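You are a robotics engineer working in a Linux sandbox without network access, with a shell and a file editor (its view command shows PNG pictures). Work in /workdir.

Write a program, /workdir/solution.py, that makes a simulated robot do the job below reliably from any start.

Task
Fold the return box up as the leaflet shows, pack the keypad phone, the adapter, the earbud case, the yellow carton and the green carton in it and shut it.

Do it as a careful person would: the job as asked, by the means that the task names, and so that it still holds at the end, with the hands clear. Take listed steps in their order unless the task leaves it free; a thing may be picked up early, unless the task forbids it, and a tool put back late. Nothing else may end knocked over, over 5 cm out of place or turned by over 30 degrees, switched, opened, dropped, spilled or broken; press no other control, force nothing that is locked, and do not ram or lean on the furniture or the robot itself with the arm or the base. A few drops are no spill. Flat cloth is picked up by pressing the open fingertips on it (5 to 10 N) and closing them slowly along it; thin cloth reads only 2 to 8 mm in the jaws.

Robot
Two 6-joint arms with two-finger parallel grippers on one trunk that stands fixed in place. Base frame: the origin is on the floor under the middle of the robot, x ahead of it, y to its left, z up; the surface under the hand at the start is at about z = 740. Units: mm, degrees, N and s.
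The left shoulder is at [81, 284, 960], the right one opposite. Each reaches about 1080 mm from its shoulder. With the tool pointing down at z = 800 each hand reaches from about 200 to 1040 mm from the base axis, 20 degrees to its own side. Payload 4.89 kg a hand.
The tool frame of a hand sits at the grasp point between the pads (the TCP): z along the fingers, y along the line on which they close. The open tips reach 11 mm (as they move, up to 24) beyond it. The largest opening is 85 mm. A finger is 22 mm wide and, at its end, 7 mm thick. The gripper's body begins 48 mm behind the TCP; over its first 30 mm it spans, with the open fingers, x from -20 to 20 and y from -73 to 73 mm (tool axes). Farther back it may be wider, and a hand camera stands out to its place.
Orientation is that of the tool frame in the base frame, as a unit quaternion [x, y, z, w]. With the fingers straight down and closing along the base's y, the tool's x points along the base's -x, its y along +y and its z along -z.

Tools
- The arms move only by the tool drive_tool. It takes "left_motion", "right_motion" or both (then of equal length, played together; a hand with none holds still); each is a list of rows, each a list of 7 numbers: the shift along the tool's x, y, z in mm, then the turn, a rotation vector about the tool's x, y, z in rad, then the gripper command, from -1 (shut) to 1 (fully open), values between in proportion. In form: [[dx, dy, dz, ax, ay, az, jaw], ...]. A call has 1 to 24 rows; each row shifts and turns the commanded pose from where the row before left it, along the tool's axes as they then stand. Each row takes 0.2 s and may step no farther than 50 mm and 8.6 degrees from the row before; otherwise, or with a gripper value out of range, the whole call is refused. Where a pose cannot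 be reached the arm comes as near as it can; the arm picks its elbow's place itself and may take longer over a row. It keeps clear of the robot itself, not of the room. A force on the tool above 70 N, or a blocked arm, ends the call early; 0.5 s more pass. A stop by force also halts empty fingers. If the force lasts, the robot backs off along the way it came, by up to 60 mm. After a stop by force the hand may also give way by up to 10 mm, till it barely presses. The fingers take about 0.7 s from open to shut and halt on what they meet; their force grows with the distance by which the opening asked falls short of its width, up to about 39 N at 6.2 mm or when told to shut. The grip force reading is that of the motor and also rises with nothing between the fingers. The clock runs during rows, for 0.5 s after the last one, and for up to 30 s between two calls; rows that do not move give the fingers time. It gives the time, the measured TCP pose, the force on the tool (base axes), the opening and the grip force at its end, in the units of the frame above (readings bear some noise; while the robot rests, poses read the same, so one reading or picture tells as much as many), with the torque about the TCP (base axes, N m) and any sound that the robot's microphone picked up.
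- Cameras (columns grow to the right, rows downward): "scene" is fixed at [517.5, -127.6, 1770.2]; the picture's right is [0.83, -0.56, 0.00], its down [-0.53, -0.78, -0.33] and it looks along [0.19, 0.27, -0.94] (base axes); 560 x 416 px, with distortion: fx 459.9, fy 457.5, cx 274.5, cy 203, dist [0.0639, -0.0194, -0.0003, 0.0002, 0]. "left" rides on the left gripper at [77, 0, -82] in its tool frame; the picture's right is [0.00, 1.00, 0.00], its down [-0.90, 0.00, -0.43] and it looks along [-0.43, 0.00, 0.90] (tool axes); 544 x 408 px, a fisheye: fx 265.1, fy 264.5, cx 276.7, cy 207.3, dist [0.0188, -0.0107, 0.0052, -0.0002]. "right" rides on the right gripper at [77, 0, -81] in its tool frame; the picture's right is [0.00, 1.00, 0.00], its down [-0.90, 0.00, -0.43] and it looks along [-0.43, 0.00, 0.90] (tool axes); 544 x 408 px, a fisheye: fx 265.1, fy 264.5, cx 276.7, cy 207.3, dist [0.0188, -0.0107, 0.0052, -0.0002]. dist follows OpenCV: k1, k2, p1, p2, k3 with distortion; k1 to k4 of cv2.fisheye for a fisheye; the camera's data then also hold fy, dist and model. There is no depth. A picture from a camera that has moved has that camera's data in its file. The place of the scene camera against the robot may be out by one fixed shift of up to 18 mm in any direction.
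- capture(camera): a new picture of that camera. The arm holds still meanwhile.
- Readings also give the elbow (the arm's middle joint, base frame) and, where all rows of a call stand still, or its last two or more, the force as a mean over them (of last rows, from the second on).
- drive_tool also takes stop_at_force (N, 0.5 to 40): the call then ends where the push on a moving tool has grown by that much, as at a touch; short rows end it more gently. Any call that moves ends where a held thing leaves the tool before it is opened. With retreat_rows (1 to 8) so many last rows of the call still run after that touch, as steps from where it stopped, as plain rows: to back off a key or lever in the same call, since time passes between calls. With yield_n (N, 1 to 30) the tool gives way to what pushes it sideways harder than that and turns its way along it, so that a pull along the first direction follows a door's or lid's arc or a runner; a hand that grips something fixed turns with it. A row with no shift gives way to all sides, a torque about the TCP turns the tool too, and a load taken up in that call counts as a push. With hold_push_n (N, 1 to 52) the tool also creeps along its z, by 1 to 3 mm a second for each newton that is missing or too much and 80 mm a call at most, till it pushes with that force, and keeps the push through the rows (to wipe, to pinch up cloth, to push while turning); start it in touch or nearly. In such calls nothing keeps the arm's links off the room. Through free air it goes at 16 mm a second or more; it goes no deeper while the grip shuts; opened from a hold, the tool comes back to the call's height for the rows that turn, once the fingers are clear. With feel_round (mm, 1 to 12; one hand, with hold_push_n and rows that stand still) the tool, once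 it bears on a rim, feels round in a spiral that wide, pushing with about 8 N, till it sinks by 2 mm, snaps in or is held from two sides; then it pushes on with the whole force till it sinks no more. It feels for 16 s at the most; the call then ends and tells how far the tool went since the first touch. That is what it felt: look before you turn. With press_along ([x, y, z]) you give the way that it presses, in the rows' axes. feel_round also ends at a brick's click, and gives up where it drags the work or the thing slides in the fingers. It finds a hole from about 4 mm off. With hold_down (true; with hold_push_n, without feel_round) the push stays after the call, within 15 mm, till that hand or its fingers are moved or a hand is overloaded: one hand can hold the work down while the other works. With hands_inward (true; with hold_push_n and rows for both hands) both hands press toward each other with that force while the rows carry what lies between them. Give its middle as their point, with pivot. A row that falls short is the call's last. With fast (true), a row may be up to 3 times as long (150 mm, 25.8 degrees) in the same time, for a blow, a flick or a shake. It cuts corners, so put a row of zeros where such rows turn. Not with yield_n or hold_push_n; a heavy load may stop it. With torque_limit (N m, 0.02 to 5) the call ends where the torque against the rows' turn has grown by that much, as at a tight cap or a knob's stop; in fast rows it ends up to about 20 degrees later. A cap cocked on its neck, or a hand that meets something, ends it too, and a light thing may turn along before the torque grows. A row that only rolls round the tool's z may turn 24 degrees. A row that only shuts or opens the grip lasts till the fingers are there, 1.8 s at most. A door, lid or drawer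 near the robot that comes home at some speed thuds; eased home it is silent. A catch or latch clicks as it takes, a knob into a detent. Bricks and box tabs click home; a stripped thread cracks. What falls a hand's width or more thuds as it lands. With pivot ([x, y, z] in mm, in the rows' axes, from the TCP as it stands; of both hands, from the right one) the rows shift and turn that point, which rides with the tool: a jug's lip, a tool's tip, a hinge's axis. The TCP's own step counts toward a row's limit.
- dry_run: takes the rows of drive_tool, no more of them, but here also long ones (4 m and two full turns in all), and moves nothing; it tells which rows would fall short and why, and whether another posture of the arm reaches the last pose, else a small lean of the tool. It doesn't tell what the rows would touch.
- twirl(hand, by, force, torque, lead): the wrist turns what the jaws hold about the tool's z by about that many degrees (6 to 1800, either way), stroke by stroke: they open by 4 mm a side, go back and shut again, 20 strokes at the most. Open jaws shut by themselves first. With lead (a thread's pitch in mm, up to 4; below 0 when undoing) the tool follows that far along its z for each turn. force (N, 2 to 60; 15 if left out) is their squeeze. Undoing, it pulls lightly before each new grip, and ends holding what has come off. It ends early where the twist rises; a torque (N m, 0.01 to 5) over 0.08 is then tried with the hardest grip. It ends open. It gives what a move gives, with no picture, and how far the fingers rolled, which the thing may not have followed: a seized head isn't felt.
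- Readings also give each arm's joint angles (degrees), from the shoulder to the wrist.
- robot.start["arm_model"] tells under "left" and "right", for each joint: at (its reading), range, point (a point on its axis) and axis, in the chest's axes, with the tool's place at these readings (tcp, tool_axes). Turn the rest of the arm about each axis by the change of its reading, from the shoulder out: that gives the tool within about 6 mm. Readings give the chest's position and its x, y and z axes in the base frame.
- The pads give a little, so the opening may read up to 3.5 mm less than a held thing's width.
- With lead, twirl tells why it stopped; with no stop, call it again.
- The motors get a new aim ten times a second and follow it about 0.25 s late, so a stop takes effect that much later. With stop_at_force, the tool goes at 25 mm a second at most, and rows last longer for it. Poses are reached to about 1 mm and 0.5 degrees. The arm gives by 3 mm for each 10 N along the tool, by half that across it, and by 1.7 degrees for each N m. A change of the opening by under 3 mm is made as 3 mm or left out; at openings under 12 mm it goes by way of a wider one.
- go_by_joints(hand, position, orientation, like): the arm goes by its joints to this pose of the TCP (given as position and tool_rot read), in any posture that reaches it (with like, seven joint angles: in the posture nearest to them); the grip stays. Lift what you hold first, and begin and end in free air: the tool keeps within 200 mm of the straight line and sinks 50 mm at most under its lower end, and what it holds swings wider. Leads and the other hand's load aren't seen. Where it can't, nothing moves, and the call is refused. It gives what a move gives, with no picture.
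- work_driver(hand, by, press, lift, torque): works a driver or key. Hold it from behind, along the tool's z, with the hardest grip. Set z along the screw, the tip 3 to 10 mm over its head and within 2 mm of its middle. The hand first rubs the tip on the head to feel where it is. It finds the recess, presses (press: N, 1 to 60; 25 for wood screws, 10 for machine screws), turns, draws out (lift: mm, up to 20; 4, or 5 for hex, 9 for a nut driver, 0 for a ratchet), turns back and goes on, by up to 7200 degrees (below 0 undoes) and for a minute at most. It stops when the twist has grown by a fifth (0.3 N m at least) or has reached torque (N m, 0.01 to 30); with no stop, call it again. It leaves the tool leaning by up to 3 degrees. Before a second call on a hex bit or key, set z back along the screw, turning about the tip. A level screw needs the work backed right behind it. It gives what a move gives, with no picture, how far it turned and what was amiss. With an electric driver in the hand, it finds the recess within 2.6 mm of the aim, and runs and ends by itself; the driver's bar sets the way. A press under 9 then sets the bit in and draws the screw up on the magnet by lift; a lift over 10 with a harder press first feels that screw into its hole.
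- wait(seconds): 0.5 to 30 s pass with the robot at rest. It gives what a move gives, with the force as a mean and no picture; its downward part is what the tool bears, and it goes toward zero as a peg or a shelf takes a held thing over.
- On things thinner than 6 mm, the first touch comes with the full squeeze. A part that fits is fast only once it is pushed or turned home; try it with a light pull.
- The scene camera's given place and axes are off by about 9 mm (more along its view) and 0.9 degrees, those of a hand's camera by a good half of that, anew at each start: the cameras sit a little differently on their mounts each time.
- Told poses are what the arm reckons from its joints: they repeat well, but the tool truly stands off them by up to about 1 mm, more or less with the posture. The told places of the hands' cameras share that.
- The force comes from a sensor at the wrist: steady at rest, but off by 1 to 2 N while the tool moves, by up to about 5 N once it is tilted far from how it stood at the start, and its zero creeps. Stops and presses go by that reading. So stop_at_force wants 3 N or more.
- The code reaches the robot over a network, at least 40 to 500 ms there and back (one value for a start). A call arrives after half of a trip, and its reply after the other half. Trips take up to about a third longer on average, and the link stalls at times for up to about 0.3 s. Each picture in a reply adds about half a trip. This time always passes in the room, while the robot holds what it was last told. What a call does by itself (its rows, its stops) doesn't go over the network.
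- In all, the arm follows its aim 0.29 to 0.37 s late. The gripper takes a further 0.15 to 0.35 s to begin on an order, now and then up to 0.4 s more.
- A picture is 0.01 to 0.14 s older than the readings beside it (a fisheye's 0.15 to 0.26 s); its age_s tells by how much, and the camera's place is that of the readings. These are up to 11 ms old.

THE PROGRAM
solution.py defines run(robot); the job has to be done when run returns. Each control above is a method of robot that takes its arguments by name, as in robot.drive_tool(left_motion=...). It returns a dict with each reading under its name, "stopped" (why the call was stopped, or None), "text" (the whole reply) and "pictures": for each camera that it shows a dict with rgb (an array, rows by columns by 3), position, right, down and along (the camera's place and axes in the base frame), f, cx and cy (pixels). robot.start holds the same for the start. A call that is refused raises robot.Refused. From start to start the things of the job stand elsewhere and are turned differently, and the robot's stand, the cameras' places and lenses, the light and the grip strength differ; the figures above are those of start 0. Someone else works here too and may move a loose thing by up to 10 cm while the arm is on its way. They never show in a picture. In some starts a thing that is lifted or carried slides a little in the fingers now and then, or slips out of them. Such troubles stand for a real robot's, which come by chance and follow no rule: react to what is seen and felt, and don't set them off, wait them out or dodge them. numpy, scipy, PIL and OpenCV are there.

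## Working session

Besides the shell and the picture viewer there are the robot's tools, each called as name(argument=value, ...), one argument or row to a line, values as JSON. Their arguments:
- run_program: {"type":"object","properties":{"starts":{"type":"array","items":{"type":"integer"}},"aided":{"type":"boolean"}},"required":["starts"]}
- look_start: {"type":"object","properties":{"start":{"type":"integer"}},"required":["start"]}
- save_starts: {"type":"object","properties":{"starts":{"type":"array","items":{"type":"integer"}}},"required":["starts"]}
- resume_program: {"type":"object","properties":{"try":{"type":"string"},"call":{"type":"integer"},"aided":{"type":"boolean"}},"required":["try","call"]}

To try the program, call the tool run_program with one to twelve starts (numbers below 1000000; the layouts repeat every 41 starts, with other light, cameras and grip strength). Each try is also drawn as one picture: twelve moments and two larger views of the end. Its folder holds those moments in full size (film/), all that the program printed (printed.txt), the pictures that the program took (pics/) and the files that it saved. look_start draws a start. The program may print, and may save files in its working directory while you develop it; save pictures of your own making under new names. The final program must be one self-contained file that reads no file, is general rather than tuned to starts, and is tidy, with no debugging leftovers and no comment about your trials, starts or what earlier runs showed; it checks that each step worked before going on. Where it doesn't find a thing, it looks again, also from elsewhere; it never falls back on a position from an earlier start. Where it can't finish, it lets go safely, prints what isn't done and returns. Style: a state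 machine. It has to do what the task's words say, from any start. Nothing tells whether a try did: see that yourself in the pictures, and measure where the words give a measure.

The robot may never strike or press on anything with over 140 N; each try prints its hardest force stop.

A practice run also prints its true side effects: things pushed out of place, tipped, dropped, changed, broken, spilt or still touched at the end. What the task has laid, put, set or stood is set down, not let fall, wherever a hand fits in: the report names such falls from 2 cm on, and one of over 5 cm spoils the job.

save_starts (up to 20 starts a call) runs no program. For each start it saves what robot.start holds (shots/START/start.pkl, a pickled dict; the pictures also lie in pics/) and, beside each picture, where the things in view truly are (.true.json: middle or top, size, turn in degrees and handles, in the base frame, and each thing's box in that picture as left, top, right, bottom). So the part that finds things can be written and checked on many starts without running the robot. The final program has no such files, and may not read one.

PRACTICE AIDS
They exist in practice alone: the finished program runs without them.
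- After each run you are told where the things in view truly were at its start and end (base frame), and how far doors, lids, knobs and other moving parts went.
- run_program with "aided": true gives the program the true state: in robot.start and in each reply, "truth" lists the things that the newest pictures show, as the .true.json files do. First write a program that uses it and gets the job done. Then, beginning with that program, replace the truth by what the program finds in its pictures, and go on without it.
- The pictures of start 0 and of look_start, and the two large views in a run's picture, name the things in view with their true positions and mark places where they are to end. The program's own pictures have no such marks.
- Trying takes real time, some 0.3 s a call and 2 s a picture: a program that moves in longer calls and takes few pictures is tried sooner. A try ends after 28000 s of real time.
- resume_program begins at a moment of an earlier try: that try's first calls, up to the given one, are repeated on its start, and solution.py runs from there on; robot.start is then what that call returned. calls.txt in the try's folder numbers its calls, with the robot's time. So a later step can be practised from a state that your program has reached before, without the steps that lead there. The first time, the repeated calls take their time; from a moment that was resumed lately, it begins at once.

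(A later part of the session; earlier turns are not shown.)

```bash
cd /workdir; cat src/a_base.py
```

```text
"""Folds the return box, packs five things in it and shuts it.

Units are mm, degrees, N and s. Places on the box are given in the box frame: the origin lies on the
table under the middle of the bottom, X runs to the right and Y from the front wall toward the lid.
"""
import re
from collections import Counter, namedtuple
from itertools import product

import cv2
import numpy as np
from scipy.optimize import least_squares
from scipy.spatial.transform import Rotation

UP = np.array([0.0, 0.0, 1.0])
FINGER_TIP = 24.0          # reach of the shut fingertips beyond the TCP
FINGER_HALF = (11.0, 7.0)  # half size of the shut fingertips along the tool's x and y
FULL_OPENING = 85.0
SIDE_STIFFNESS = 2.7       # N for each mm that the hand gives across the tool
AXIAL_STIFFNESS = 2.0      # the same along the tool

Pose = namedtuple("Pose", "place turn opening")


class Trouble(Exception):
    """A step that did not work."""


def sin(angle):
    return np.sin(np.radians(angle))


def cos(angle):
    return np.cos(np.radians(angle))


def ray(angle):
    return np.stack([cos(angle), sin(angle)], -1)


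def wrap(angle, period=360.0):
    return (angle + period / 2) % period - period / 2


def spin_about_z(angle):
    return Rotation.from_rotvec(UP * angle, degrees=True)


TOOL_DOWN = Rotation.from_quat([0, 1, 0, 0])


def attitude(spin=0.0, lean=(0.0, 0.0)):
    """The tool pointing down, its camera spun from the robot's side, its wrist leaning toward (x, y)."""
    return Rotation.from_rotvec([-lean[1], lean[0], 0], degrees=True) * spin_about_z(spin) * TOOL_DOWN


def spin_and_lean(turn):
    """The inverse of attitude, as one array."""
    back = -turn.apply(UP)
    lean = back[:2] / max(np.hypot(*back[:2]), 1e-9) * np.degrees(np.arccos(np.clip(back[2], -1, 1)))
    return np.array([(turn * attitude(0, lean).inv()).as_rotvec(degrees=True) @ back, *lean])


def tip_reach(opening):
    """How far the fingertips stand beyond the TCP: they swing back as they open."""
    return FINGER_TIP - 0.96 * (56.95 - np.sqrt(57.15 ** 2 - (opening / 2 - 4.9) ** 2))


class Frame:
    """A place and a heading on the table."""

    def __init__(self, x, y, z, yaw):
        self.origin = np.array([x, y, z], float)
        self.yaw = float(yaw)
        self.turn = spin_about_z(yaw)

    def to_base(self, points):
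        points = np.asarray(points, float)
        if points.shape[-1] == 2:
            points = np.concatenate([points, 0 * points[..., :1]], -1)
        return points @ self.turn.as_matrix().T + self.origin

    def to_local(self, points):
        return (np.asarray(points, float) - self.origin) @ self.turn.as_matrix()

    def attitude(self, spin=0.0, lean=(0.0, 0.0)):
        """As attitude(), with the camera starting on this frame's -Y side."""
        return self.turn * attitude(spin + 90, lean)

    def finger(self, point, spin=0.0, lean=(0.0, 0.0), rim=(0, 0)):
        """The pose that puts the shut fingertips at point: their middle, or their rim toward (X, Y)."""
        turn = self.attitude(spin, lean)
        toward = turn.inv().apply(self.turn.apply([rim[0], rim[1], 0]))[:2]
        tip = np.where(np.abs(toward) > 0.5, np.sign(toward), 0) * FINGER_HALF
        return Pose(self.to_base(point) - turn.apply([*tip, FINGER_TIP]), turn, 0.0)

    def jaws(self, x, front, rear, side):
        """The pose that puts the two fingertips at front and rear, both (Y, z), with the camera on side."""
        front, rear = np.array(front, float), np.array(rear, float)
        across = rear - front
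        opening = np.hypot(*across)
        turn = self.attitude(90 * side, (0, -np.degrees(np.arctan2(across[1], across[0]))))
        middle = self.to_base([x, *(front + rear) / 2])
        return Pose(middle - turn.apply(UP * tip_reach(opening)), turn, opening)


def shifted(pose, shift):
    return pose._replace(place=pose.place + np.asarray(shift, float))


class Arm:
    """One arm: its readings, and the pose that it was last told to take."""

    def __init__(self, rig, name, side):
        self.rig, self.name, self.side = rig, name, side
        self.shoulder = np.array([60.0, -420 * side, 1020])  # the point about which the stretched arm swings
        self.aim = self.pose._replace(opening=FULL_OPENING if self.width > 80 else self.width * (self.width > 2))
        self.holding_down = False
        self.load = None  # the item that is being carried

    @property
    def pose(self):
        reading = self.rig.reading
        return Pose(np.array(reading[self.name + "_position"], float),
                    Rotation.from_quat(reading[self.name + "_tool_rot"]), self.width)

    @property
    def width(self):
        return float(self.rig.reading[self.name + "_gripper_width"])

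    @property
    def force(self):
        return np.array(self.rig.reading[self.name + "_wrist_force"], float)

    def take_aim_from_reading(self):
        self.aim = self.pose._replace(opening=self.aim.opening)

    def reach_margin(self, pose):
        """How far short of full stretch the arm stays at this pose."""
        return 925 - np.linalg.norm(pose.place - pose.turn.apply(UP * 250) - self.shoulder)

    def within_reach(self, pose):
        """The pose, drawn in toward the shoulder as far as need be."""
        inward = (self.shoulder - pose.place) * [1, 1, 0]
        return shifted(pose, inward / np.linalg.norm(inward) * max(0, 15 - self.reach_margin(pose)))

    def move(self, *poses, **options):
        return self.rig.move({self: list(poses)}, **options)

    def travel(self, *poses):
        self.rig.travel({self: list(poses)})

    def grip(self, opening):
        self.move(self.aim._replace(opening=opening))

    def lift(self, height, shift=(0, 0, 0)):
        """Goes straight up off whatever the hand presses on, then by shift."""
        self.take_aim_from_reading()
        top = shifted(self.aim, UP * height)
        self.holding_down = False
        self.move(top)
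        self.take_aim_from_reading()
        if np.any(shift) or top.place[2] - self.aim.place[2] > 30:
            self.travel(shifted(top, shift))

    def touch(self, pose, force=4):
        """Moves toward pose till the hand meets something; tells whether it did."""
        return self.move(pose, stop_at_force=force)

    def hold_down(self, force):
        down = self.aim.turn.inv().apply(-UP)
        self.move(self.aim, dwell=6, hold_push_n=force, hold_down=True, press_along=[float(v) for v in down])
        self.holding_down = True


class Rig:
    """The robot: turns poses into rows for drive_tool and keeps the newest reading."""

    def __init__(self, robot):
        self.robot = robot
        self.reading = robot.start
        self.clicks = 0
        self.left, self.right = Arm(self, "left", -1), Arm(self, "right", 1)
        self.arms = (self.left, self.right)

    def arm(self, side):
        return self.right if side > 0 else self.left

    def note(self, reply):
        self.reading = reply
        self.clicks += sum(line.count("click") for line in reply["text"].split("\n") if line.startswith("heard"))
        return reply

    def wait(self, seconds):
        self.note(self.robot.wait(seconds=seconds))

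    @staticmethod
    def row(start, end):
        return [float(value) for value in (*start.turn.inv().apply(end.place - start.place),
                                           *(start.turn.inv() * end.turn).as_rotvec(),
                                           np.clip(2 * end.opening / FULL_OPENING - 1, -1, 1))]

    @staticmethod
    def stations(paths, step):
        """For each arm, the poses at which its rows end."""
        stations = {arm: [] for arm in paths}
        for k in range(len(next(iter(paths.values())))):
            legs = {arm: (path[k - 1] if k else arm.aim, path[k]) for arm, path in paths.items()}
            spins = {arm: (a.turn.inv() * b.turn).as_rotvec() for arm, (a, b) in legs.items()}
            count = max(*(np.linalg.norm(b.place - a.place) / step for a, b in legs.values()),
                        *(np.degrees(np.linalg.norm(spin)) / 8.4 for spin in spins.values()), 1)
            for arm, (a, b) in legs.items():
                stations[arm] += [Pose(a.place + part * (b.place - a.place),
                                       a.turn * Rotation.from_rotvec(part * spins[arm]), b.opening)
                                  for part in np.linspace(0, 1, int(np.ceil(count - 1e-6)) + 1)[1:]]
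        return stations

    def move(self, paths, step=48.0, dwell=0, **options):
        """Moves the arms together through their poses; tells whether a touch ended the move."""
        ahead = {arm: [*path, *path[-1:] * dwell] for arm, path in paths.items()}
        while all(ahead.values()):
            ahead = self.stations(ahead, step)
            motions = {arm.name + "_motion": [self.row(*leg) for leg in zip([arm.aim, *path], path[:24])]
                       for arm, path in ahead.items()}
            reply = self.note(self.robot.drive_tool(**motions, **options))
            stopped, short = reply["stopped"] or "", "out of reach" in reply["text"]
            row = re.search(r"row (\d+)", stopped)
            for arm, path in ahead.items():
                done = min(int(row[1]) if row else 24, len(path))
                line = path[done - 1].place - arm.aim.place
                if "on the row's line" in stopped and len(paths[arm]) == 1 and line @ line > 0.01:
                    part = (arm.pose.place - arm.aim.place) @ line / (line @ line)
                    arm.aim = path[done - 1]._replace(place=arm.aim.place + part * line)
                else:
                    arm.aim = path[done - 1]
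                    if stopped or short or "hold_push_n" in options:
                        arm.take_aim_from_reading()
                ahead[arm] = path[done:]
            if short:
                raise Trouble("a pose is out of reach")
            if "left the tool" in stopped:
                for arm in paths:
                    if arm.load:
                        raise Trouble(f"the {arm.load.name} slipped out of the fingers")
            elif stopped:
                if "stop_at_force" not in options:
                    raise Trouble("the arm was stopped: " + stopped)
                return True
        return False

    def travel(self, paths):
        """Moves through free air, the wrists spinning the way that keeps them off their ends."""
        fine = {arm: [] for arm in paths}
        for k in range(len(next(iter(paths.values())))):
            legs = {arm: (path[k - 1] if k else arm.aim, path[k]) for arm, path in paths.items()}
            angles = {arm: (spin_and_lean(a.turn), spin_and_lean(b.turn)) for arm, (a, b) in legs.items()}
            count = max(*(np.linalg.norm(b.place - a.place) / 47 for a, b in legs.values()),
                        *(np.linalg.norm(b - a) / 8 for a, b in angles.values()), 1)
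            for part in np.linspace(0, 1, int(np.ceil(count)) + 1)[1:]:
                for arm, (a, b) in legs.items():
                    spin, *lean = angles[arm][0] + part * (angles[arm][1] - angles[arm][0])
                    fine[arm].append(Pose(a.place + part * (b.place - a.place), attitude(spin, lean), b.opening))
        self.move(fine)
        for arm in paths:
            miss = arm.pose.place - arm.aim.place
            twist = (arm.pose.turn * arm.aim.turn.inv()).as_rotvec()
            if np.linalg.norm(miss) > 1.5 or np.degrees(np.linalg.norm(twist)) > 0.7:
                arm.take_aim_from_reading()
            else:
                arm.aim = Pose(arm.aim.place + miss / 2, Rotation.from_rotvec(twist / 2) * arm.aim.turn,
                               arm.aim.opening)
```

```bash
cd /workdir; cat src/c_fold.py
```

```text
# --------------------------------------------------------------------------------------------- folding

def wall_point(wall, top, inner, distance, push=0.0):
    """(Y, z) on the inner wall's outer face, or push deep in it, for these angles of the three front creases."""
    links = ((41.1, wall), (6.7, wall + top), (distance, wall + top + inner), (1.5 - push, wall + top + inner - 90))
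    return [-60.6, 1.5] + sum(length * ray(angle) for length, angle in links) * [-1, 1]


def lid_point(back, lid, distance):
    """(Y, z) on the lid's outer face for these angles of the two back creases."""
    return [60.6, 1.5] + 41 * ray(back) + distance * ray(back + lid) + 1.5 * ray(back + lid - 90)


def height_over(arm, pose):
    return arm.pose.place[2] - pose.place[2]


def feel_table(arm, pose_at):
    """The height at which the fingertips meet the table; 0 beyond its edge. pose_at takes their height."""
    floor = height_over(arm, pose_at(0)) if arm.touch(pose_at(-4), 3) else 0.0
    if floor > 2.5:
        raise Trouble("something lies beside the blank's edge")
    return floor


def slide_blank(rig, course, heading):
    """Takes the flat blank lightly between a fingertip of each hand and guides it through the frames of course.

    heading is the way, in the box frame, from the left finger's edge to the right one's.
    """
    edges = {0: (161.8, 25), 90: (0, 246), 180: (-161.8, 25), 270: (0, -146.5)}
    floors = dict.fromkeys(rig.arms, 0.0)

    def pose_at(arm, box, out, z):
        edge = Frame(*box.to_base(edges[(heading + 90 - 90 * arm.side) % 360]), box.yaw + heading)
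        return edge.finger((out * arm.side, 0, floors[arm] + z), 0, (0, -12), (-arm.side, -1))

    def both(*stations):
        return {arm: [pose_at(arm, *station) for station in stations] for arm in rig.arms}

    first, last = course[0], course[-1]
    rig.travel(both((first, 9, 90), (first, 9, 25)))
    for arm in rig.arms:
        floors[arm] = feel_table(arm, lambda z: pose_at(arm, first, 9, z))
    rig.move(both((first, 9, 1), (first, -2, 1)), step=3, dwell=1)
    rig.move(both(*((box, -2, 1) for box in course)), dwell=2)
    rig.move(both((last, 3, 1), (last, 8, 3), (last, 8, 70)))


def bear_on(arm, pose_at, height, force):
    """Sets the fingertips on card that lies at this height, and keeps pressing; pose_at takes their height."""
    arm.travel(pose_at(max(height + 50, 90)))
    arm.move(pose_at(height + 21))
    if not arm.touch(pose_at(height - 10)) or abs(height_over(arm, pose_at(height))) > 8:
        raise Trouble("the card isn't where it should be held")
    arm.hold_down(force)


def hold_flat(arm, box, spot):
    """Holds the blank on the table at this spot of the arm's own half, the wrist leaning out of the other's way."""
    x, y = spot
    bear_on(arm, lambda z: box.finger((x * arm.side, y, z), 0, (20 * arm.side, 0), (arm.side, 0)), CARD, 40)


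def hold_front_wall(arm, box):
    bear_on(arm, lambda z: box.finger((20 * arm.side, -52, z), 0, (0, -42), (0, 1)), 50, 20)


def catch_edge(arm, pose_at, edge, force):
    """Presses the side of a fingertip on the cut edge of a flat panel, so that friction can lift the panel.

    pose_at takes the finger's distance out and its height. Returns both as they are then, and whether
    the edge was felt.
    """
    arm.travel(pose_at(edge + 7, 70))
    arm.move(pose_at(edge + 7, 22))
    floor = feel_table(arm, lambda z: pose_at(edge + 7, z))
    outward, unloaded = pose_at(1, 0).place - pose_at(0, 0).place, arm.force
    arm.move(pose_at(edge + 7, floor - 0.6), pose_at(edge + 2, floor - 0.6), step=3)
    for depth in force / SIDE_STIFFNESS + 0.3 + np.arange(0, 9, 2):
        arm.move(pose_at(edge - depth, floor - 0.6), step=3)
        if (arm.force - unloaded) @ outward > force - 2:
            return edge - depth, floor, True
    return edge - force / SIDE_STIFFNESS, floor, False


def fold_over(arm, pose_at, length, force, last):
    """Turns a panel from flat over to the angle last; returns the finger's pose for any angle.

    pose_at takes the finger's distance from the crease and its height. A first small lift leaves
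    the edge standing off the table, so that the finger then gets a safe hold under it.
    """
    def arc(angle):
        if angle > 90:
            out, z = (length - 6) * ray(angle) + 1.5 * ray(angle - 90)
            return pose_at(out, floor + 1.5 + z)
        preload = (length - reach) * np.interp(angle, [0, 30, 60], [1, 0.9, 0])
        return pose_at(length * cos(angle) + 1.5 * sin(angle) - preload,
                       floor + min(length * (sin(angle) - angle / 320) - 0.5, 0.75 * length))

    reach, floor, _ = catch_edge(arm, pose_at, length, force)
    arm.move(*[arc(angle) for angle in (0, 2, 5, 8, 12, 16, 22, 27, 32)], dwell=5)
    arm.move(pose_at(length + 6, floor + 12), pose_at(length + 6, floor - 0.3), pose_at(length + 2, floor - 0.3),
             arc(0), step=4)
    angles = (4, 10, 16, 22, 30, 40, 50, 60, 75, 90, 105, 120, 135, 150, 160)
    arm.move(*[arc(angle) for angle in angles if angle < last], arc(last))
    return arc


def beside(arm, box, crease, y):
    """The finger's pose beside a side wall or wing, for a distance from its crease and a height."""
    return lambda out, z: box.finger((arm.side * (crease + out), y, z), 90 * arm.side, rim=(-arm.side, 0))


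def crease_side(arm, box):
    """Presses the side wall far over, since it springs back by nearly half."""
    arc = fold_over(arm, beside(arm, box, 121.6, 0), 40.2, 9, 145)
    arm.hold_down(22)
    arm.rig.wait(3)
    arm.take_aim_from_reading()
    arm.holding_down = False
    arm.move(arc(135), arc(120), arc(100), shifted(arc(90), UP * 20), shifted(arc(60), UP * 35))


def crease_wing(arm, box):
    arc = fold_over(arm, beside(arm, box, 117.1, 162), 32.9, 11, 178)
    arm.move(arm.aim, dwell=15)
    arm.move(arc(150), arc(135), arc(120), arc(100), shifted(arc(80), UP * 25), shifted(arc(80), UP * 45))


def crease_flap(arm, box):
    """Creases the flap only lightly: it holds the lid shut by springing against the front wall."""
    def pose_at(out, z):
        return box.finger((75 * arm.side, 212.6 + out, z), 0, (22 * arm.side, -10), (arm.side, -1))

    arc = fold_over(arm, pose_at, 33.4, 15, 110)
    loaded = arm.force
    arm.move(arc(90), arc(70), arc(50), shifted(arc(35), UP * 15), shifted(arc(50), UP * 60))
    if np.linalg.norm(loaded - arm.force) < 2.5:
        raise Trouble("the flap slipped off the finger")


def crease_ear(arm, box, end):
    """Sweeps the front (end -1) or back (end 1) ear of a standing side wall in and far round.

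    The finger rises and draws outward on the way, which keeps the ear's tip up out of the tab's slot.
    """
    def pose_at(angle, above=0):
        normal = ray(angle)
        radius, z, lean = (np.interp(angle, [45, 110, 140], values) for values in ([37, 27, 33], [6, 16, 6], [8, 8, 0]))
        place = [121.6, 57.2] + radius * ray(angle + 90) + normal * (1.4 + abs(normal) @ FINGER_HALF)
        return box.finger((*place * [arm.side, end], z + above), 90 * arm.side, (lean * arm.side, 0))

    arm.travel(pose_at(-75, 55))
    arm.move(pose_at(-75, 10), *[pose_at(angle) for angle in range(-75, 46, 15)])
    if arm.move(*[pose_at(angle) for angle in (60, 75, 90, 105, 120, 135)], stop_at_force=10):
        arm.move(pose_at(60), pose_at(30))
        raise Trouble("an ear caught on something")
    arm.move(pose_at(150), pose_at(158), dwell=10 if end > 0 else 5)
    arm.move(*[pose_at(angle) for angle in (140, 120, 100, 80, 60)], pose_at(60, 55))


def lift_front_wall(arm, box):
    """Lifts the front wall by the inner wall's side edge, so that it stays high enough for a finger to get under it."""
    def pose_at(out, floor, angle=0):
        bend = np.interp(angle, [0, 10, 25, 55], [0, 2.5, 5, 6])
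        y, z = wall_point(angle, bend, bend, 21)
        return box.finger((arm.side * out, y, floor + z), 90 * arm.side, rim=(-arm.side, 1))

    reach, floor, felt = catch_edge(arm, pose_at, 116.8, 12)
    if not felt:
        return arm.move(pose_at(130, floor), pose_at(130, floor + 70))
    angles = (1, 3, 5, 8, 12, 16, 20, 25, 30, 37, 45, 52, 60, 68, 76, 82, 88)
    arm.move(*[pose_at(reach - min(angle, 20) / 20, floor - 0.5, angle) for angle in (*angles, 80, 70, 60, 50)],
             pose_at(130, floor + 5, 50), pose_at(130, floor + 45, 50))


def roll_front_wall(arm, box):
    """One finger stands the front wall up, the other rolls the inner wall over the ears."""
    def jaws(front, rear):
        return box.jaws(40 * arm.side, front, rear, arm.side)

    def push(wall, top, inner, opening, depth=0):
        lower = np.interp(wall + top + inner, [125, 145], [1, 0])
        rear = wall_point(wall, top, inner, 27 + 3 * lower, depth) - 7 * lower * ray(45)
        return jaws(rear - opening * ray(45), rear)

    arm.travel(jaws((-165, 70), (-155, 80)))
    arm.move(jaws((-168, 8), (-158, 18)), push(17, 0, 0, 14))
    unloaded = arm.force
    arm.move(*[push(*stage) for stage in ((30, 0, 0, 14), (42, 0, 0, 14), (55, 3, 2, 18), (70, 6, 4, 24), (85, 8, 7, 30, 1),
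                                          (88, 20, 10, 36, 2), (86, 35, 12, 38, 2), (84, 50, 12, 40, 2))])
    if np.linalg.norm(arm.force - unloaded) < 2.5:
        raise Trouble("the front wall isn't on the fingers")
    for front, *rear in ((-67, -34, 53), (-67, -38, 50), (-67, -40, 48), (-66, -38, 43), (-64.5, -36, 36.5),
                         (-63.6, -35, 30), (-63.6, -36.5, 25), (-63.6, -39.5, 21.5)):
        arm.move(jaws((front, 20), rear))
        if arm.force[2] > 28:
            raise Trouble("the inner wall doesn't go down")
    arm.move(*[jaws((-62.6, z), (-34, z)) for z in (20, 12, 4)], step=4)


def pinch_front_wall(arm, helper, box):
    """Squeezes the inner wall home. Its tabs scrape over the bottom, so a weak grip needs the other hand's help."""
    def helping(z, opening):
        return box.finger((80 * helper.side, -63.5 + max(opening, 13) / 2, z), 90 * helper.side,
                          (12 * helper.side, 0), (helper.side, 0))._replace(opening=opening)

    for opening in (22, 17, 13, 0):
        pose = box.jaws(40 * arm.side, (-62.6, 4), (max(opening, 9) - 62.6, 4), arm.side)
        arm.move(pose._replace(opening=opening), dwell=3)
    hands = [arm]
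    if arm.width > 11.5:
        hands.append(helper)
        arm.move(pose._replace(place=arm.pose.place, opening=0))
        helper.lift(70)
        helper.travel(helping(75, 34))
        helper.move(shifted(helping(75, 34), box.turn.apply([0, -3, 0])), helping(4, 30), step=15)
        helper.move(helping(4, 20), dwell=3)
        helper.move(helping(4, 0), dwell=5)
        arm.rig.move({hand: [shifted(hand.aim, box.turn.apply([0, -2, 0]))] for hand in hands}, dwell=5)
    home = arm.width < 11.5
    arm.rig.move({hand: [hand.pose._replace(opening=30)] for hand in hands}, dwell=2)
    arm.rig.move({hand: [shifted(hand.aim, UP * 65)] for hand in hands})
    if not home:
        raise Trouble("the inner wall doesn't go home")


def seat_tabs(arm, box, x):
    """Presses the top of the rolled wall, which drives its tabs into their slots."""
    def pose_at(z):
        return box.finger((x, -52, z), 90 * arm.side)

    arm.travel(pose_at(70))
    arm.move(pose_at(56))
    if arm.touch(pose_at(38)) and arm.rig.clicks < 2:
        arm.move(shifted(arm.aim, -7 * UP), step=2)
    arm.move(pose_at(70))


def raise_back_wall(arm, box):
    """Takes the lid by its wing and swings it up, which creases the back wall; it then stays half raised."""
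    def pose_at(angle, opening, above=0):
        y, z = [60.6, 1.5] + 107.4 * ray(angle) + 20.5 * ray(angle + 90)
        turn = box.attitude(0, (0, -8 - angle * 52 / 90))
        return Pose(box.to_base((116 * arm.side, y, z + above)) - turn.apply(UP * 12), turn, opening)

    arm.travel(pose_at(0, 30, 150), pose_at(0, 30, 50))
    if arm.touch(pose_at(0, 30), 6):
        raise Trouble("the wing isn't standing where it should")
    arm.grip(0)
    if not 1 < arm.width < 7:
        raise Trouble("the wing isn't in the fingers")
    arm.move(*[pose_at(angle, 0) for angle in (5, *range(10, 91, 10))], dwell=10)
    kept = arm.width > 1
    arm.move(*[pose_at(angle, 0) for angle in (80, 70, 60)])
    arm.grip(26)
    arm.move(*[shifted(arm.aim, box.turn.apply([0, -30, z])) for z in (40, 90)])
    if not kept:
        raise Trouble("the wing slipped out of the fingers")


def lid_finger(box, point, x=5, lean=(22, 0)):
    return box.finger((x, *point), 0, lean, (1, -1))


def swing_lid(arm, box):
    """Pushes the lid over from behind till it hangs two thirds shut, then keeps it there from near its hinge."""
    arm.travel(lid_finger(box, (100, 190), 40, (28, 0)))
    arm.move(*[lid_finger(box, point, 40, (28, 0)) for point in ((185, 170), (185, 85))])
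    arm.move(*[lid_finger(box, lid_point(back, 0, 111) - [0, 15], x, (lean, 0))
               for back, x, lean in ((55, 40, 28), (65, 30, 26), (75, 20, 24), (85, 10, 22))])
    arm.move(*[lid_finger(box, lid_point(90, lid, distance))
               for lid, distance in ((0, 95), (10, 90), (20, 85), (30, 80), (40, 80), (50, 80), (60, 80))])
    arm.move(lid_finger(box, lid_point(90, 60, 60) - [0, 1], lean=(22, 5)),
             lid_finger(box, lid_point(90, 62, 40) - [0, 3], lean=(22, 12)))


def tuck_flap(left, right, box):
    """The left finger bends the flap in behind the front wall while the right one lowers the lid."""
    def tucking(y, z):
        return box.finger((0, y, z), 0, (-23, -4), (-1, 1))

    def lowering(depth):
        return lid_finger(box, lid_point(90, 67, 40) - [0, depth], lean=(22, 12))

    left.take_aim_from_reading()
    left.holding_down = False
    left.move(*[shifted(left.aim, box.turn.apply(shift)) for shift in ([0, -15, 15], [0, -40, 25])])
    right.move(lowering(3))
    left.travel(tucking(-85, 61))
    left.move(*[tucking(*point) for point in ((-68, 61), (-62, 54), (-56, 49), (-50, 48), (-43, 48))], step=5)
    right.move(lowering(6), lowering(10), lowering(14), step=2)
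    left.move(tucking(-60, 52), tucking(-66, 80), step=10)
    right.move(lowering(17), step=2)
    left.move(tucking(-34, 80), tucking(-34, 62))
    left.touch(tucking(-34, 42), 12)
    right.take_aim_from_reading()
    right.move(shifted(right.aim, UP * 10), shifted(right.aim, box.turn.apply([80, 0, 80])))
    left.rig.wait(4)
    left.move(tucking(-34, 50), tucking(-34, 80), step=4)


def carry(arm, way, end):
    """Takes the load along the way and lowers it toward end; tells whether it got all the way down."""
    width = arm.width
    for pose in way:
        arm.travel(pose._replace(opening=0))
        if arm.width < width - 6:
            raise Trouble(f"the {arm.load.name} slipped out of the fingers")
    arm.touch(shifted(end, -5 * UP)._replace(opening=0), 4)
    if arm.width < width - 6:
        raise Trouble(f"the {arm.load.name} slipped out of the fingers")
    return height_over(arm, end) < 9


def release(arm):
    arm.load = None
    arm.grip(min(arm.width + 10, FULL_OPENING))
    arm.move(shifted(arm.aim, UP * 30), shifted(arm.aim, UP * 85))


def draw_along(arm, pose, shift):
    """Sets the fingertips on a thing's top, at about this pose, and draws it by shift."""
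    if not arm.touch(shifted(pose, -12 * UP), 3):
        raise Trouble("there is nothing under the fingertips")
    down = [float(value) for value in arm.aim.turn.inv().apply(-UP)]
    arm.move(*[arm.aim] * 5, shifted(arm.aim, shift), step=5, hold_push_n=5, press_along=down)
    arm.lift(70)
```

```bash
cd /workdir; sed -n 1,340p src/d_job.py
```

```text
# --------------------------------------------------------------------------------------------- the job

BLANK_MIDDLE = (0, 48)
WORK_ZONE = np.array([(135, -180), (200, -110), (200, 200), (135, 280),  # where the fingers work on the box
                      (-135, 280), (-200, 200), (-200, -110), (-135, -180)])
TRAY = np.array([(-124, -63), (124, -63), (124, 62), (-124, 62)])
ON_BOTTOM, ON_LID = (52, 10), (20, 160)  # where a hand holds the blank down
VIEWS = {ON_BOTTOM: (80, 10, 180, 0), ON_LID: (80, 60, 200, -14)}  # the other fingertips' X, Y, z and lean
OVER_TRAY = (0, 40, 200, 0)

# The right half of the box as blocks: from X, to X, from Y, to Y and height.
FLAT_BLOCKS = ((0, 162, -110, 110, 4), (0, 150, -150, 246, 4))
OPEN_BLOCKS = ((119.5, 128, -63, 60, 43), (0, 124, -63, -51.5, 46), (82, 124, 55, 64, 43), (100, 126, 85, 195, 150),
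               (0, 122, 62, 80, 22), (0, 122, 80, 105, 47), (0, 122, 105, 130, 72), (0, 122, 130, 195, 150))

STEER_SLANT = 52.0   # how far the line between the hands may turn from the base's y
GRIP_HEIGHT = 4.5    # of the fingertips over the foot of a gripped thing
CARRY_HEIGHT = 49.0  # of a thing's foot over the table as it passes over the walls

Grasp = namedtuple("Grasp", "arm axis pose hover")
Block = namedtuple("Block", "frame low high")


def hand_points(pose):
    """Points on the skin of a hand's fingers, body and camera."""
    half, tip = pose.opening / 2, tip_reach(pose.opening)
    parts = [patch((-11, 0, 11), (-half - wide, half + wide), (tip - back,))
             for back, wide in ((0, 0), (0, 8), (15, 11), (25, 16), (35, 22))]
    parts += [patch((-20, 20), range(-72, 73, 24), (-48,)), patch((55, 77, 100), (-25, 0, 25), (-62, -100))]
    return pose.place + pose.turn.apply(np.concatenate(parts, 1)[0])


def swept_by_hand(poses):
    """Points that the hand passes through on its way through these poses."""
    return np.concatenate([hand_points(pose._replace(place=place)) for leg in zip(poses, poses[1:]) for pose in leg
                           for place in np.linspace(leg[0].place, leg[1].place, 12)])


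def box_blocks(frame, halves, spare=0.0):
    return [Block(frame, (min(x0 * side, x1 * side) - spare, y0 - spare, -np.inf),
                  (max(x0 * side, x1 * side) + spare, y1 + spare, height))
            for x0, x1, y0, y1, height in halves for side in (-1, 1)]


def item_block(item):
    half = np.array(item.size[:2]) / 2 + 3
    return Block(item.frame, (*-half, -np.inf), (*half, item.size[2]))


def strikes(points, block):
    local = block.frame.to_local(points)
    return ((local > block.low) & (local < block.high)).all(1).any()


def cells_of(points):
    cells = np.round((points[:, :2] - GRID[0, 0]) / CELL).astype(int)
    return tuple(np.clip(cells, 0, np.array(GRID.shape[:2]) - 1).T)


class Job:
    """The state machine. Each state does one step, checks it and returns the name of the next state."""

    STEPS = {
        "survey": "finding the blank and the things",
        "regroup": "looking the table over again",
        "clear": "clearing room for the blank",
        "steer": "sliding the blank in front of the robot",
        "sides": "folding up the sides",
        "ears": "folding in the ears",
        "front_wall": "rolling the front wall in",
        "flap": "creasing the lid's flap",
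        "wings": "creasing the lid's wings",
        "back_wall": "raising the back wall",
        "pack": "packing the things",
        "shut": "shutting the lid",
    }
    WORK_ON_BLANK = ("steer", "sides", "ears", "front_wall", "flap", "wings", "back_wall")
    VISITS_ALLOWED = Counter(regroup=4, clear=30, steer=8, pack=30) + Counter(dict.fromkeys(STEPS, 5))

    def __init__(self, robot):
        self.rig = Rig(robot)
        self.left, self.right = self.rig.arms
        self.mounts = {arm.name: np.zeros(6) for arm in self.rig.arms}
        self.items = things_to_pack()
        self.rims = both(*FLAT_BLANK, "flat front wall", "flat back wall")  # those that show against the table
        self.done = set()  # the folds made so far
        self.box = self.goal = self.table = self.spot_held = None
        self.state, self.state_after_clearing = "survey", "steer"

    def run(self):
        visits = Counter()
        while self.state:
            visits[self.state] += 1
            if visits[self.state] > self.VISITS_ALLOWED[self.state]:
                self.let_go()
                return self.report()
            try:
                self.state = self.step()
            except (Trouble, self.rig.robot.Refused) as trouble:
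                print(f"Trouble in {self.STEPS[self.state]}: {trouble}")
                if not self.let_go():
                    return self.report()
                if self.state in self.WORK_ON_BLANK:
                    self.state, self.state_after_clearing = "regroup", "steer" if self.lies_flat() else self.state
        print("The box is folded, packed and shut.")

    def step(self):
        return getattr(self, self.state)()

    def report(self):
        steps = list(self.STEPS)
        first = self.state_after_clearing if self.state in ("regroup", "clear") else self.state
        print("Not done:", "; ".join(self.STEPS[state] for state in steps[steps.index(first):] if state != "regroup"))
        print("Not in the box:", ", ".join(item.name for item in self.items if not item.packed) or "nothing")

    def lies_flat(self):
        return both("side") <= self.rims

    # Hands

    def withdraw(self, *arms):
        """Lifts the hands and takes them out to their sides, unless they are there."""
        rests = {arm: [Pose(np.array([560.0, -380 * arm.side, 980]), attitude(), 0)] for arm in arms}
        rests = {arm: path for arm, path in rests.items() if np.linalg.norm(arm.aim.place - path[0].place) > 5}
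        for arm in rests:
            if arm.holding_down or arm.aim.place[2] < TABLE_Z + 100:
                arm.lift(max(TABLE_Z + 105 - arm.pose.place[2], 20))
            if arm.aim.place[2] < TABLE_Z + 180:
                x, y, _ = arm.aim.place
                arm.travel(arm.aim._replace(place=np.array([min(x, 850), y, TABLE_Z + 185])))
        if rests:
            self.rig.travel(rests)

    def let_go(self):
        """Sets down or frees whatever the hands have, and withdraws them; tells whether that worked."""
        for _ in range(3):
            try:
                self.rig.wait(1)
                for arm in sorted(self.rig.arms, key=lambda arm: arm.holding_down):
                    arm.take_aim_from_reading()
                    item, arm.load = arm.load, None
                    if item:
                        item.frame = Frame(*arm.aim.place[:2], TABLE_Z, item.frame.yaw)
                    if arm.aim.opening == 0 and arm.width > 1:
                        if item and arm.width > 14:
                            arm.touch(shifted(arm.aim, UP * min(TABLE_Z + 22 - arm.aim.place[2], -1)))
                        arm.grip(min(arm.width + 12, FULL_OPENING))
                    self.withdraw(arm)
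                return True
            except (Trouble, self.rig.robot.Refused) as trouble:
                print("Trouble in letting go:", trouble)
        return False

    # Eyes

    def look(self, *arms):
        self.rig.wait(0.5)
        return [Picture(self.rig.robot.capture(camera=arm.name)["pictures"][arm.name], self.mounts[arm.name])
                for arm in arms]

    def overviews(self):
        """Yields ever more pictures of the whole table, from ever other places."""
        pictures = []
        for views in (((620, 250, 1080, 0, 0), (760, 270, 1050, 0, -24)),
                      ((600, 330, 1020, 70, 0), (780, 330, 1000, 70, -10)),
                      ((520, 170, 1100, 0, -15), (700, 400, 1000, -40, -20))):
            for x, y, z, spin, lean in views:
                self.rig.travel({arm: [Pose(np.array([x, -y * arm.side, z], float),
                                            attitude(spin * arm.side, (lean, 0)), 0)] for arm in self.rig.arms})
                pictures += self.look(*self.rig.arms)
            yield pictures

    def fit_box(self, pictures):
        """Brings the box's frame up to date; tells whether the pictures showed the box."""
        outline = box_outline(self.rims)
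        for guess in (lambda: self.box, lambda: sweep_for_box(pictures, outline, self.box)):
            frame, seen = fit_outline(pictures, outline, guess())
            if pins_down(outline, seen) > 6 and share_bare(pictures, outline, frame) < 0.1:
                self.box = frame
                return True
        return False

    def viewpoint(self, arm, view):
        x, y, z, lean = view
        squared = Frame(*self.box.to_base(BLANK_MIDDLE), self.goal.yaw)
        return arm.within_reach(squared.finger((x * arm.side, y - BLANK_MIDDLE[1], z), 0, (0, lean)))

    def watch_box(self, arm, view):
        """Looks at the box from above with this hand, and returns the picture."""
        for farther in ((0, 0, 0, 0), (40, -30, 50, 0), (90, 10, 70, 0)):
            arm.travel(*self.way_over_lid(arm.aim, self.viewpoint(arm, np.add(view, farther))))
            pictures = self.look(arm)
            if self.fit_box(pictures):
                return pictures[0]
        if not any(other.holding_down for other in self.rig.arms):
            self.withdraw(arm)
            if any(self.fit_box(pictures) for pictures in self.overviews()):
                raise Trouble("the box was moved")
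        raise Trouble("the box can't be made out")

    def shows_table(self, picture, points, side=1):
        """Whether no card hides the table at or behind these points of the box's frame, so far as the table goes."""
        points = self.box.to_base(points[0] * [side, 1, 1])
        behind = picture.place + (points - picture.place) * (picture.place[2] - TABLE_Z) / (picture.place[2] - points[:, 2:])
        points = points[None, self.table[cells_of(behind - [6, 0, 0])]]
        return not points.size or picture.shows("table", points).mean() > 0.4 and picture.shows("card", points).mean() < 0.15

    def around(self, item, region):
        """The region without the other items, in whose dark parts a black item might be seen by mistake."""
        others = [other.footprint() for other in self.items if other is not item and other.frame]
        return region & ~on_map(*others, margin=12) if item.colour == "black" else region

    def find_item(self, item, pictures):
        """Looks for the item all over the table in these pictures; tells whether it is there."""
        fits = [(*item.search(picture, self.around(item, self.table)), picture) for picture in pictures]
        fits = [(score - np.linalg.norm(picture.place - frame.origin) / 2500, frame)
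                for frame, score, picture in fits if score > (0.62 if item.colour == "black" else 0.3)]
        if fits:
            item.frame = max(fits, key=lambda fit: fit[0])[1]
        return bool(fits)

    def search_table(self, items, pictures):
        """Looks for the items in these pictures, then from ever other places; returns those that it doesn't find."""
        missing = [item for item in items if not self.find_item(item, pictures)]
        if missing:
            self.withdraw(*self.rig.arms)
            for pictures in self.overviews():
                missing = [item for item in missing if not self.find_item(item, pictures)]
                if not missing:
                    break
            self.withdraw(*self.rig.arms)
        return missing

    def find_items(self, items, pictures=()):
        if missing := self.search_table(items, pictures):
            raise Trouble("not found: " + ", ".join(item.name for item in missing))

    def in_tray(self, item, margin=0.0):
        return "back wall" in self.done and (abs(self.box.to_local(item.frame.origin)[:2]) < TRAY[2] + margin).all()

    def inspect(self, item, picture):
        """Finds an item that was set or has fallen in the tray, and notes whether it lies in its berth."""
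        tray = on_map(self.box.to_base(TRAY))
        frame, score = item.search(picture, tray, TABLE_Z + CARD)
        if item.colour == "black" and score < 0.55:
            if not item.packed and self.search_table([item], [picture]):
                print(f"The {item.name} fell over the box and isn't on the table: it is taken to lie in the box.")
                item.packed = True
        elif not frame:
            item.packed = False
            self.find_items([item], [picture])
        elif score > 0.5 or not item.packed:
            item.frame = frame
            across, along = self.box.to_local(frame.origin)[:2] - item.berth
            askew = wrap(frame.yaw - self.box.yaw - item.berth_yaw, 180)
            item.packed = abs(across) < 9 and abs(along) < 6 and abs(askew) < 10
            beneath = on_map(*(other.footprint() for other in self.items if other.packed and other is not item))
            if not item.packed and beneath[cells_of(frame.origin[None])].all():
                item.frame = item.search(picture, tray, TABLE_Z + CARD + 17.5)[0] or frame

    # Picking and placing

    def blocks(self, item, spare=None):
        """All that stands about the item. With spare, the box as it will stand for packing, grown by so much."""
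        blocks = [item_block(other) for other in self.items if other is not item]
        if self.lies_flat() and spare is None:
            return blocks + box_blocks(self.box, FLAT_BLOCKS)
        return blocks + box_blocks(self.goal if self.lies_flat() else self.box, OPEN_BLOCKS, spare or 0.0)

    def is_free(self, points, blocks):
        """Whether these points keep off the blocks and off whatever stands at the back of the table."""
        unknown = (~self.table[cells_of(points)] & (points[:, 0] > self.goal.origin[0]) & (abs(points[:, 1]) < 470)
                   & (points[:, 2] < TABLE_Z + 150))
        return not unknown.any() and not any(strikes(points, block) for block in blocks)

    def plan_grasp(self, item, frame, spare=None):
        """The best way to take the item if it lay at frame, or None.

        With spare it is to be packed: the tool must then be upright, and close as the berth needs it.
        """
        blocks, options = self.blocks(item, spare), []
        tilts = (0, 10, -10, 18, -18, 26, -26, 32, -32) if spare is None else (0,)
        for arm, axis, flip, tilt, slack in product(self.rig.arms, (0, 1), (0, 180), tilts, (14, 9)):
            spin = wrap(frame.yaw + 90 * axis - 90 + flip)
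            if item.size[axis] + 9 > FULL_OPENING or abs(spin) > 125 or spare is not None and axis != item.grip_axis:
                continue
            turn = attitude(spin, tilt * ray(spin))
            tips = frame.origin + UP * (GRIP_HEIGHT + 11 * abs(sin(tilt)))
            pose = Pose(tips - turn.apply(UP * tip_reach(item.size[axis])), turn, min(item.size[axis] + slack, FULL_OPENING))
            hover = shifted(pose, turn.apply([-20, 0, -85]))
            reach = min(arm.reach_margin(pose), arm.reach_margin(hover))
            if reach > 14 + (spare or 0) / 2:
                cost = (3 * abs(tilt) + abs(spin) / 10 + max(0, arm.side * frame.origin[1]) + max(0, 40 - reach)
                        + 20 * (axis != item.grip_axis) - 10 * slack)
                options.append((cost, Grasp(arm, axis, pose, hover)))
        return next((grasp for _, grasp in sorted(options, key=lambda option: option[0])
                     if self.is_free(np.concatenate([hand_points(grasp.pose), hand_points(grasp.hover)]), blocks)), None)

    def way_over_lid(self, start, end):
        """The poses that take an empty hand to end without its brushing the raised lid."""
        lid = Block(self.box, (-140, 60, -np.inf), (140, 210, 165))
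        if both("flat back wall") <= self.rims or not strikes(swept_by_hand([start, end]), lid):
            return [end]
        return [*(shifted(pose, UP * max(0, TABLE_Z + 190 - pose.place[2])) for pose in (start, end)), end]

    def way_round_box(self, item, start, end):
        """The poses that take a loaded hand to end at one height, round the raised lid if that is in the way."""
        ways = [[end]]
        for out in (215, 260):
            x = out * np.sign(self.box.to_local(start.place)[0])
            ways.append([*(start._replace(place=self.box.to_base((x, *self.box.to_local(pose.place)[1:])))
                           for pose in (start, end)), end])
        lid = [block for block in self.blocks(item) if block.high[2] > 100]
        room = max(item.size) - 30
        return next((way for way in ways if not any(
            strikes(swept_by_hand([pose._replace(opening=room) for pose in (start, *way)]), block) for block in lid)), ways[0])

    def pick(self, item, spare=None):
        """Looks at the item from close by and grips it. Returns the grasp, or None if it lies otherwise than thought."""
        grasp = self.plan_grasp(item, item.frame, spare)
        arm, expected = grasp.arm, item.frame
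        item.attempts += 1
        self.withdraw(self.rig.arm(-arm.side))
        arm.travel(*self.way_over_lid(arm.aim, grasp.hover))
        picture, = self.look(arm)
        frame, score = item.search(picture, on_map(item.footprint(), margin=40), expected.origin[2])
        if score < (0.3 if self.in_tray(item) and item.colour != "black" else 0.45):
            if not self.in_tray(item):
                self.find_items([item], [picture])
            raise Trouble(f"the {item.name} isn't where it was")
        item.frame = frame
        grasp = self.plan_grasp(item, frame, spare)
        if (not grasp or grasp.arm is not arm or np.linalg.norm(frame.origin - expected.origin) > 15
                or np.degrees((grasp.pose.turn * arm.aim.turn.inv()).magnitude()) > 30):
            return None
        arm.travel(shifted(grasp.pose, grasp.pose.turn.apply(-UP * (45 if self.in_tray(item) else 26))))
        if arm.touch(grasp.pose, 5) and height_over(arm, grasp.pose) > 4:
            raise Trouble(f"a finger met something on its way down to the {item.name}")
```

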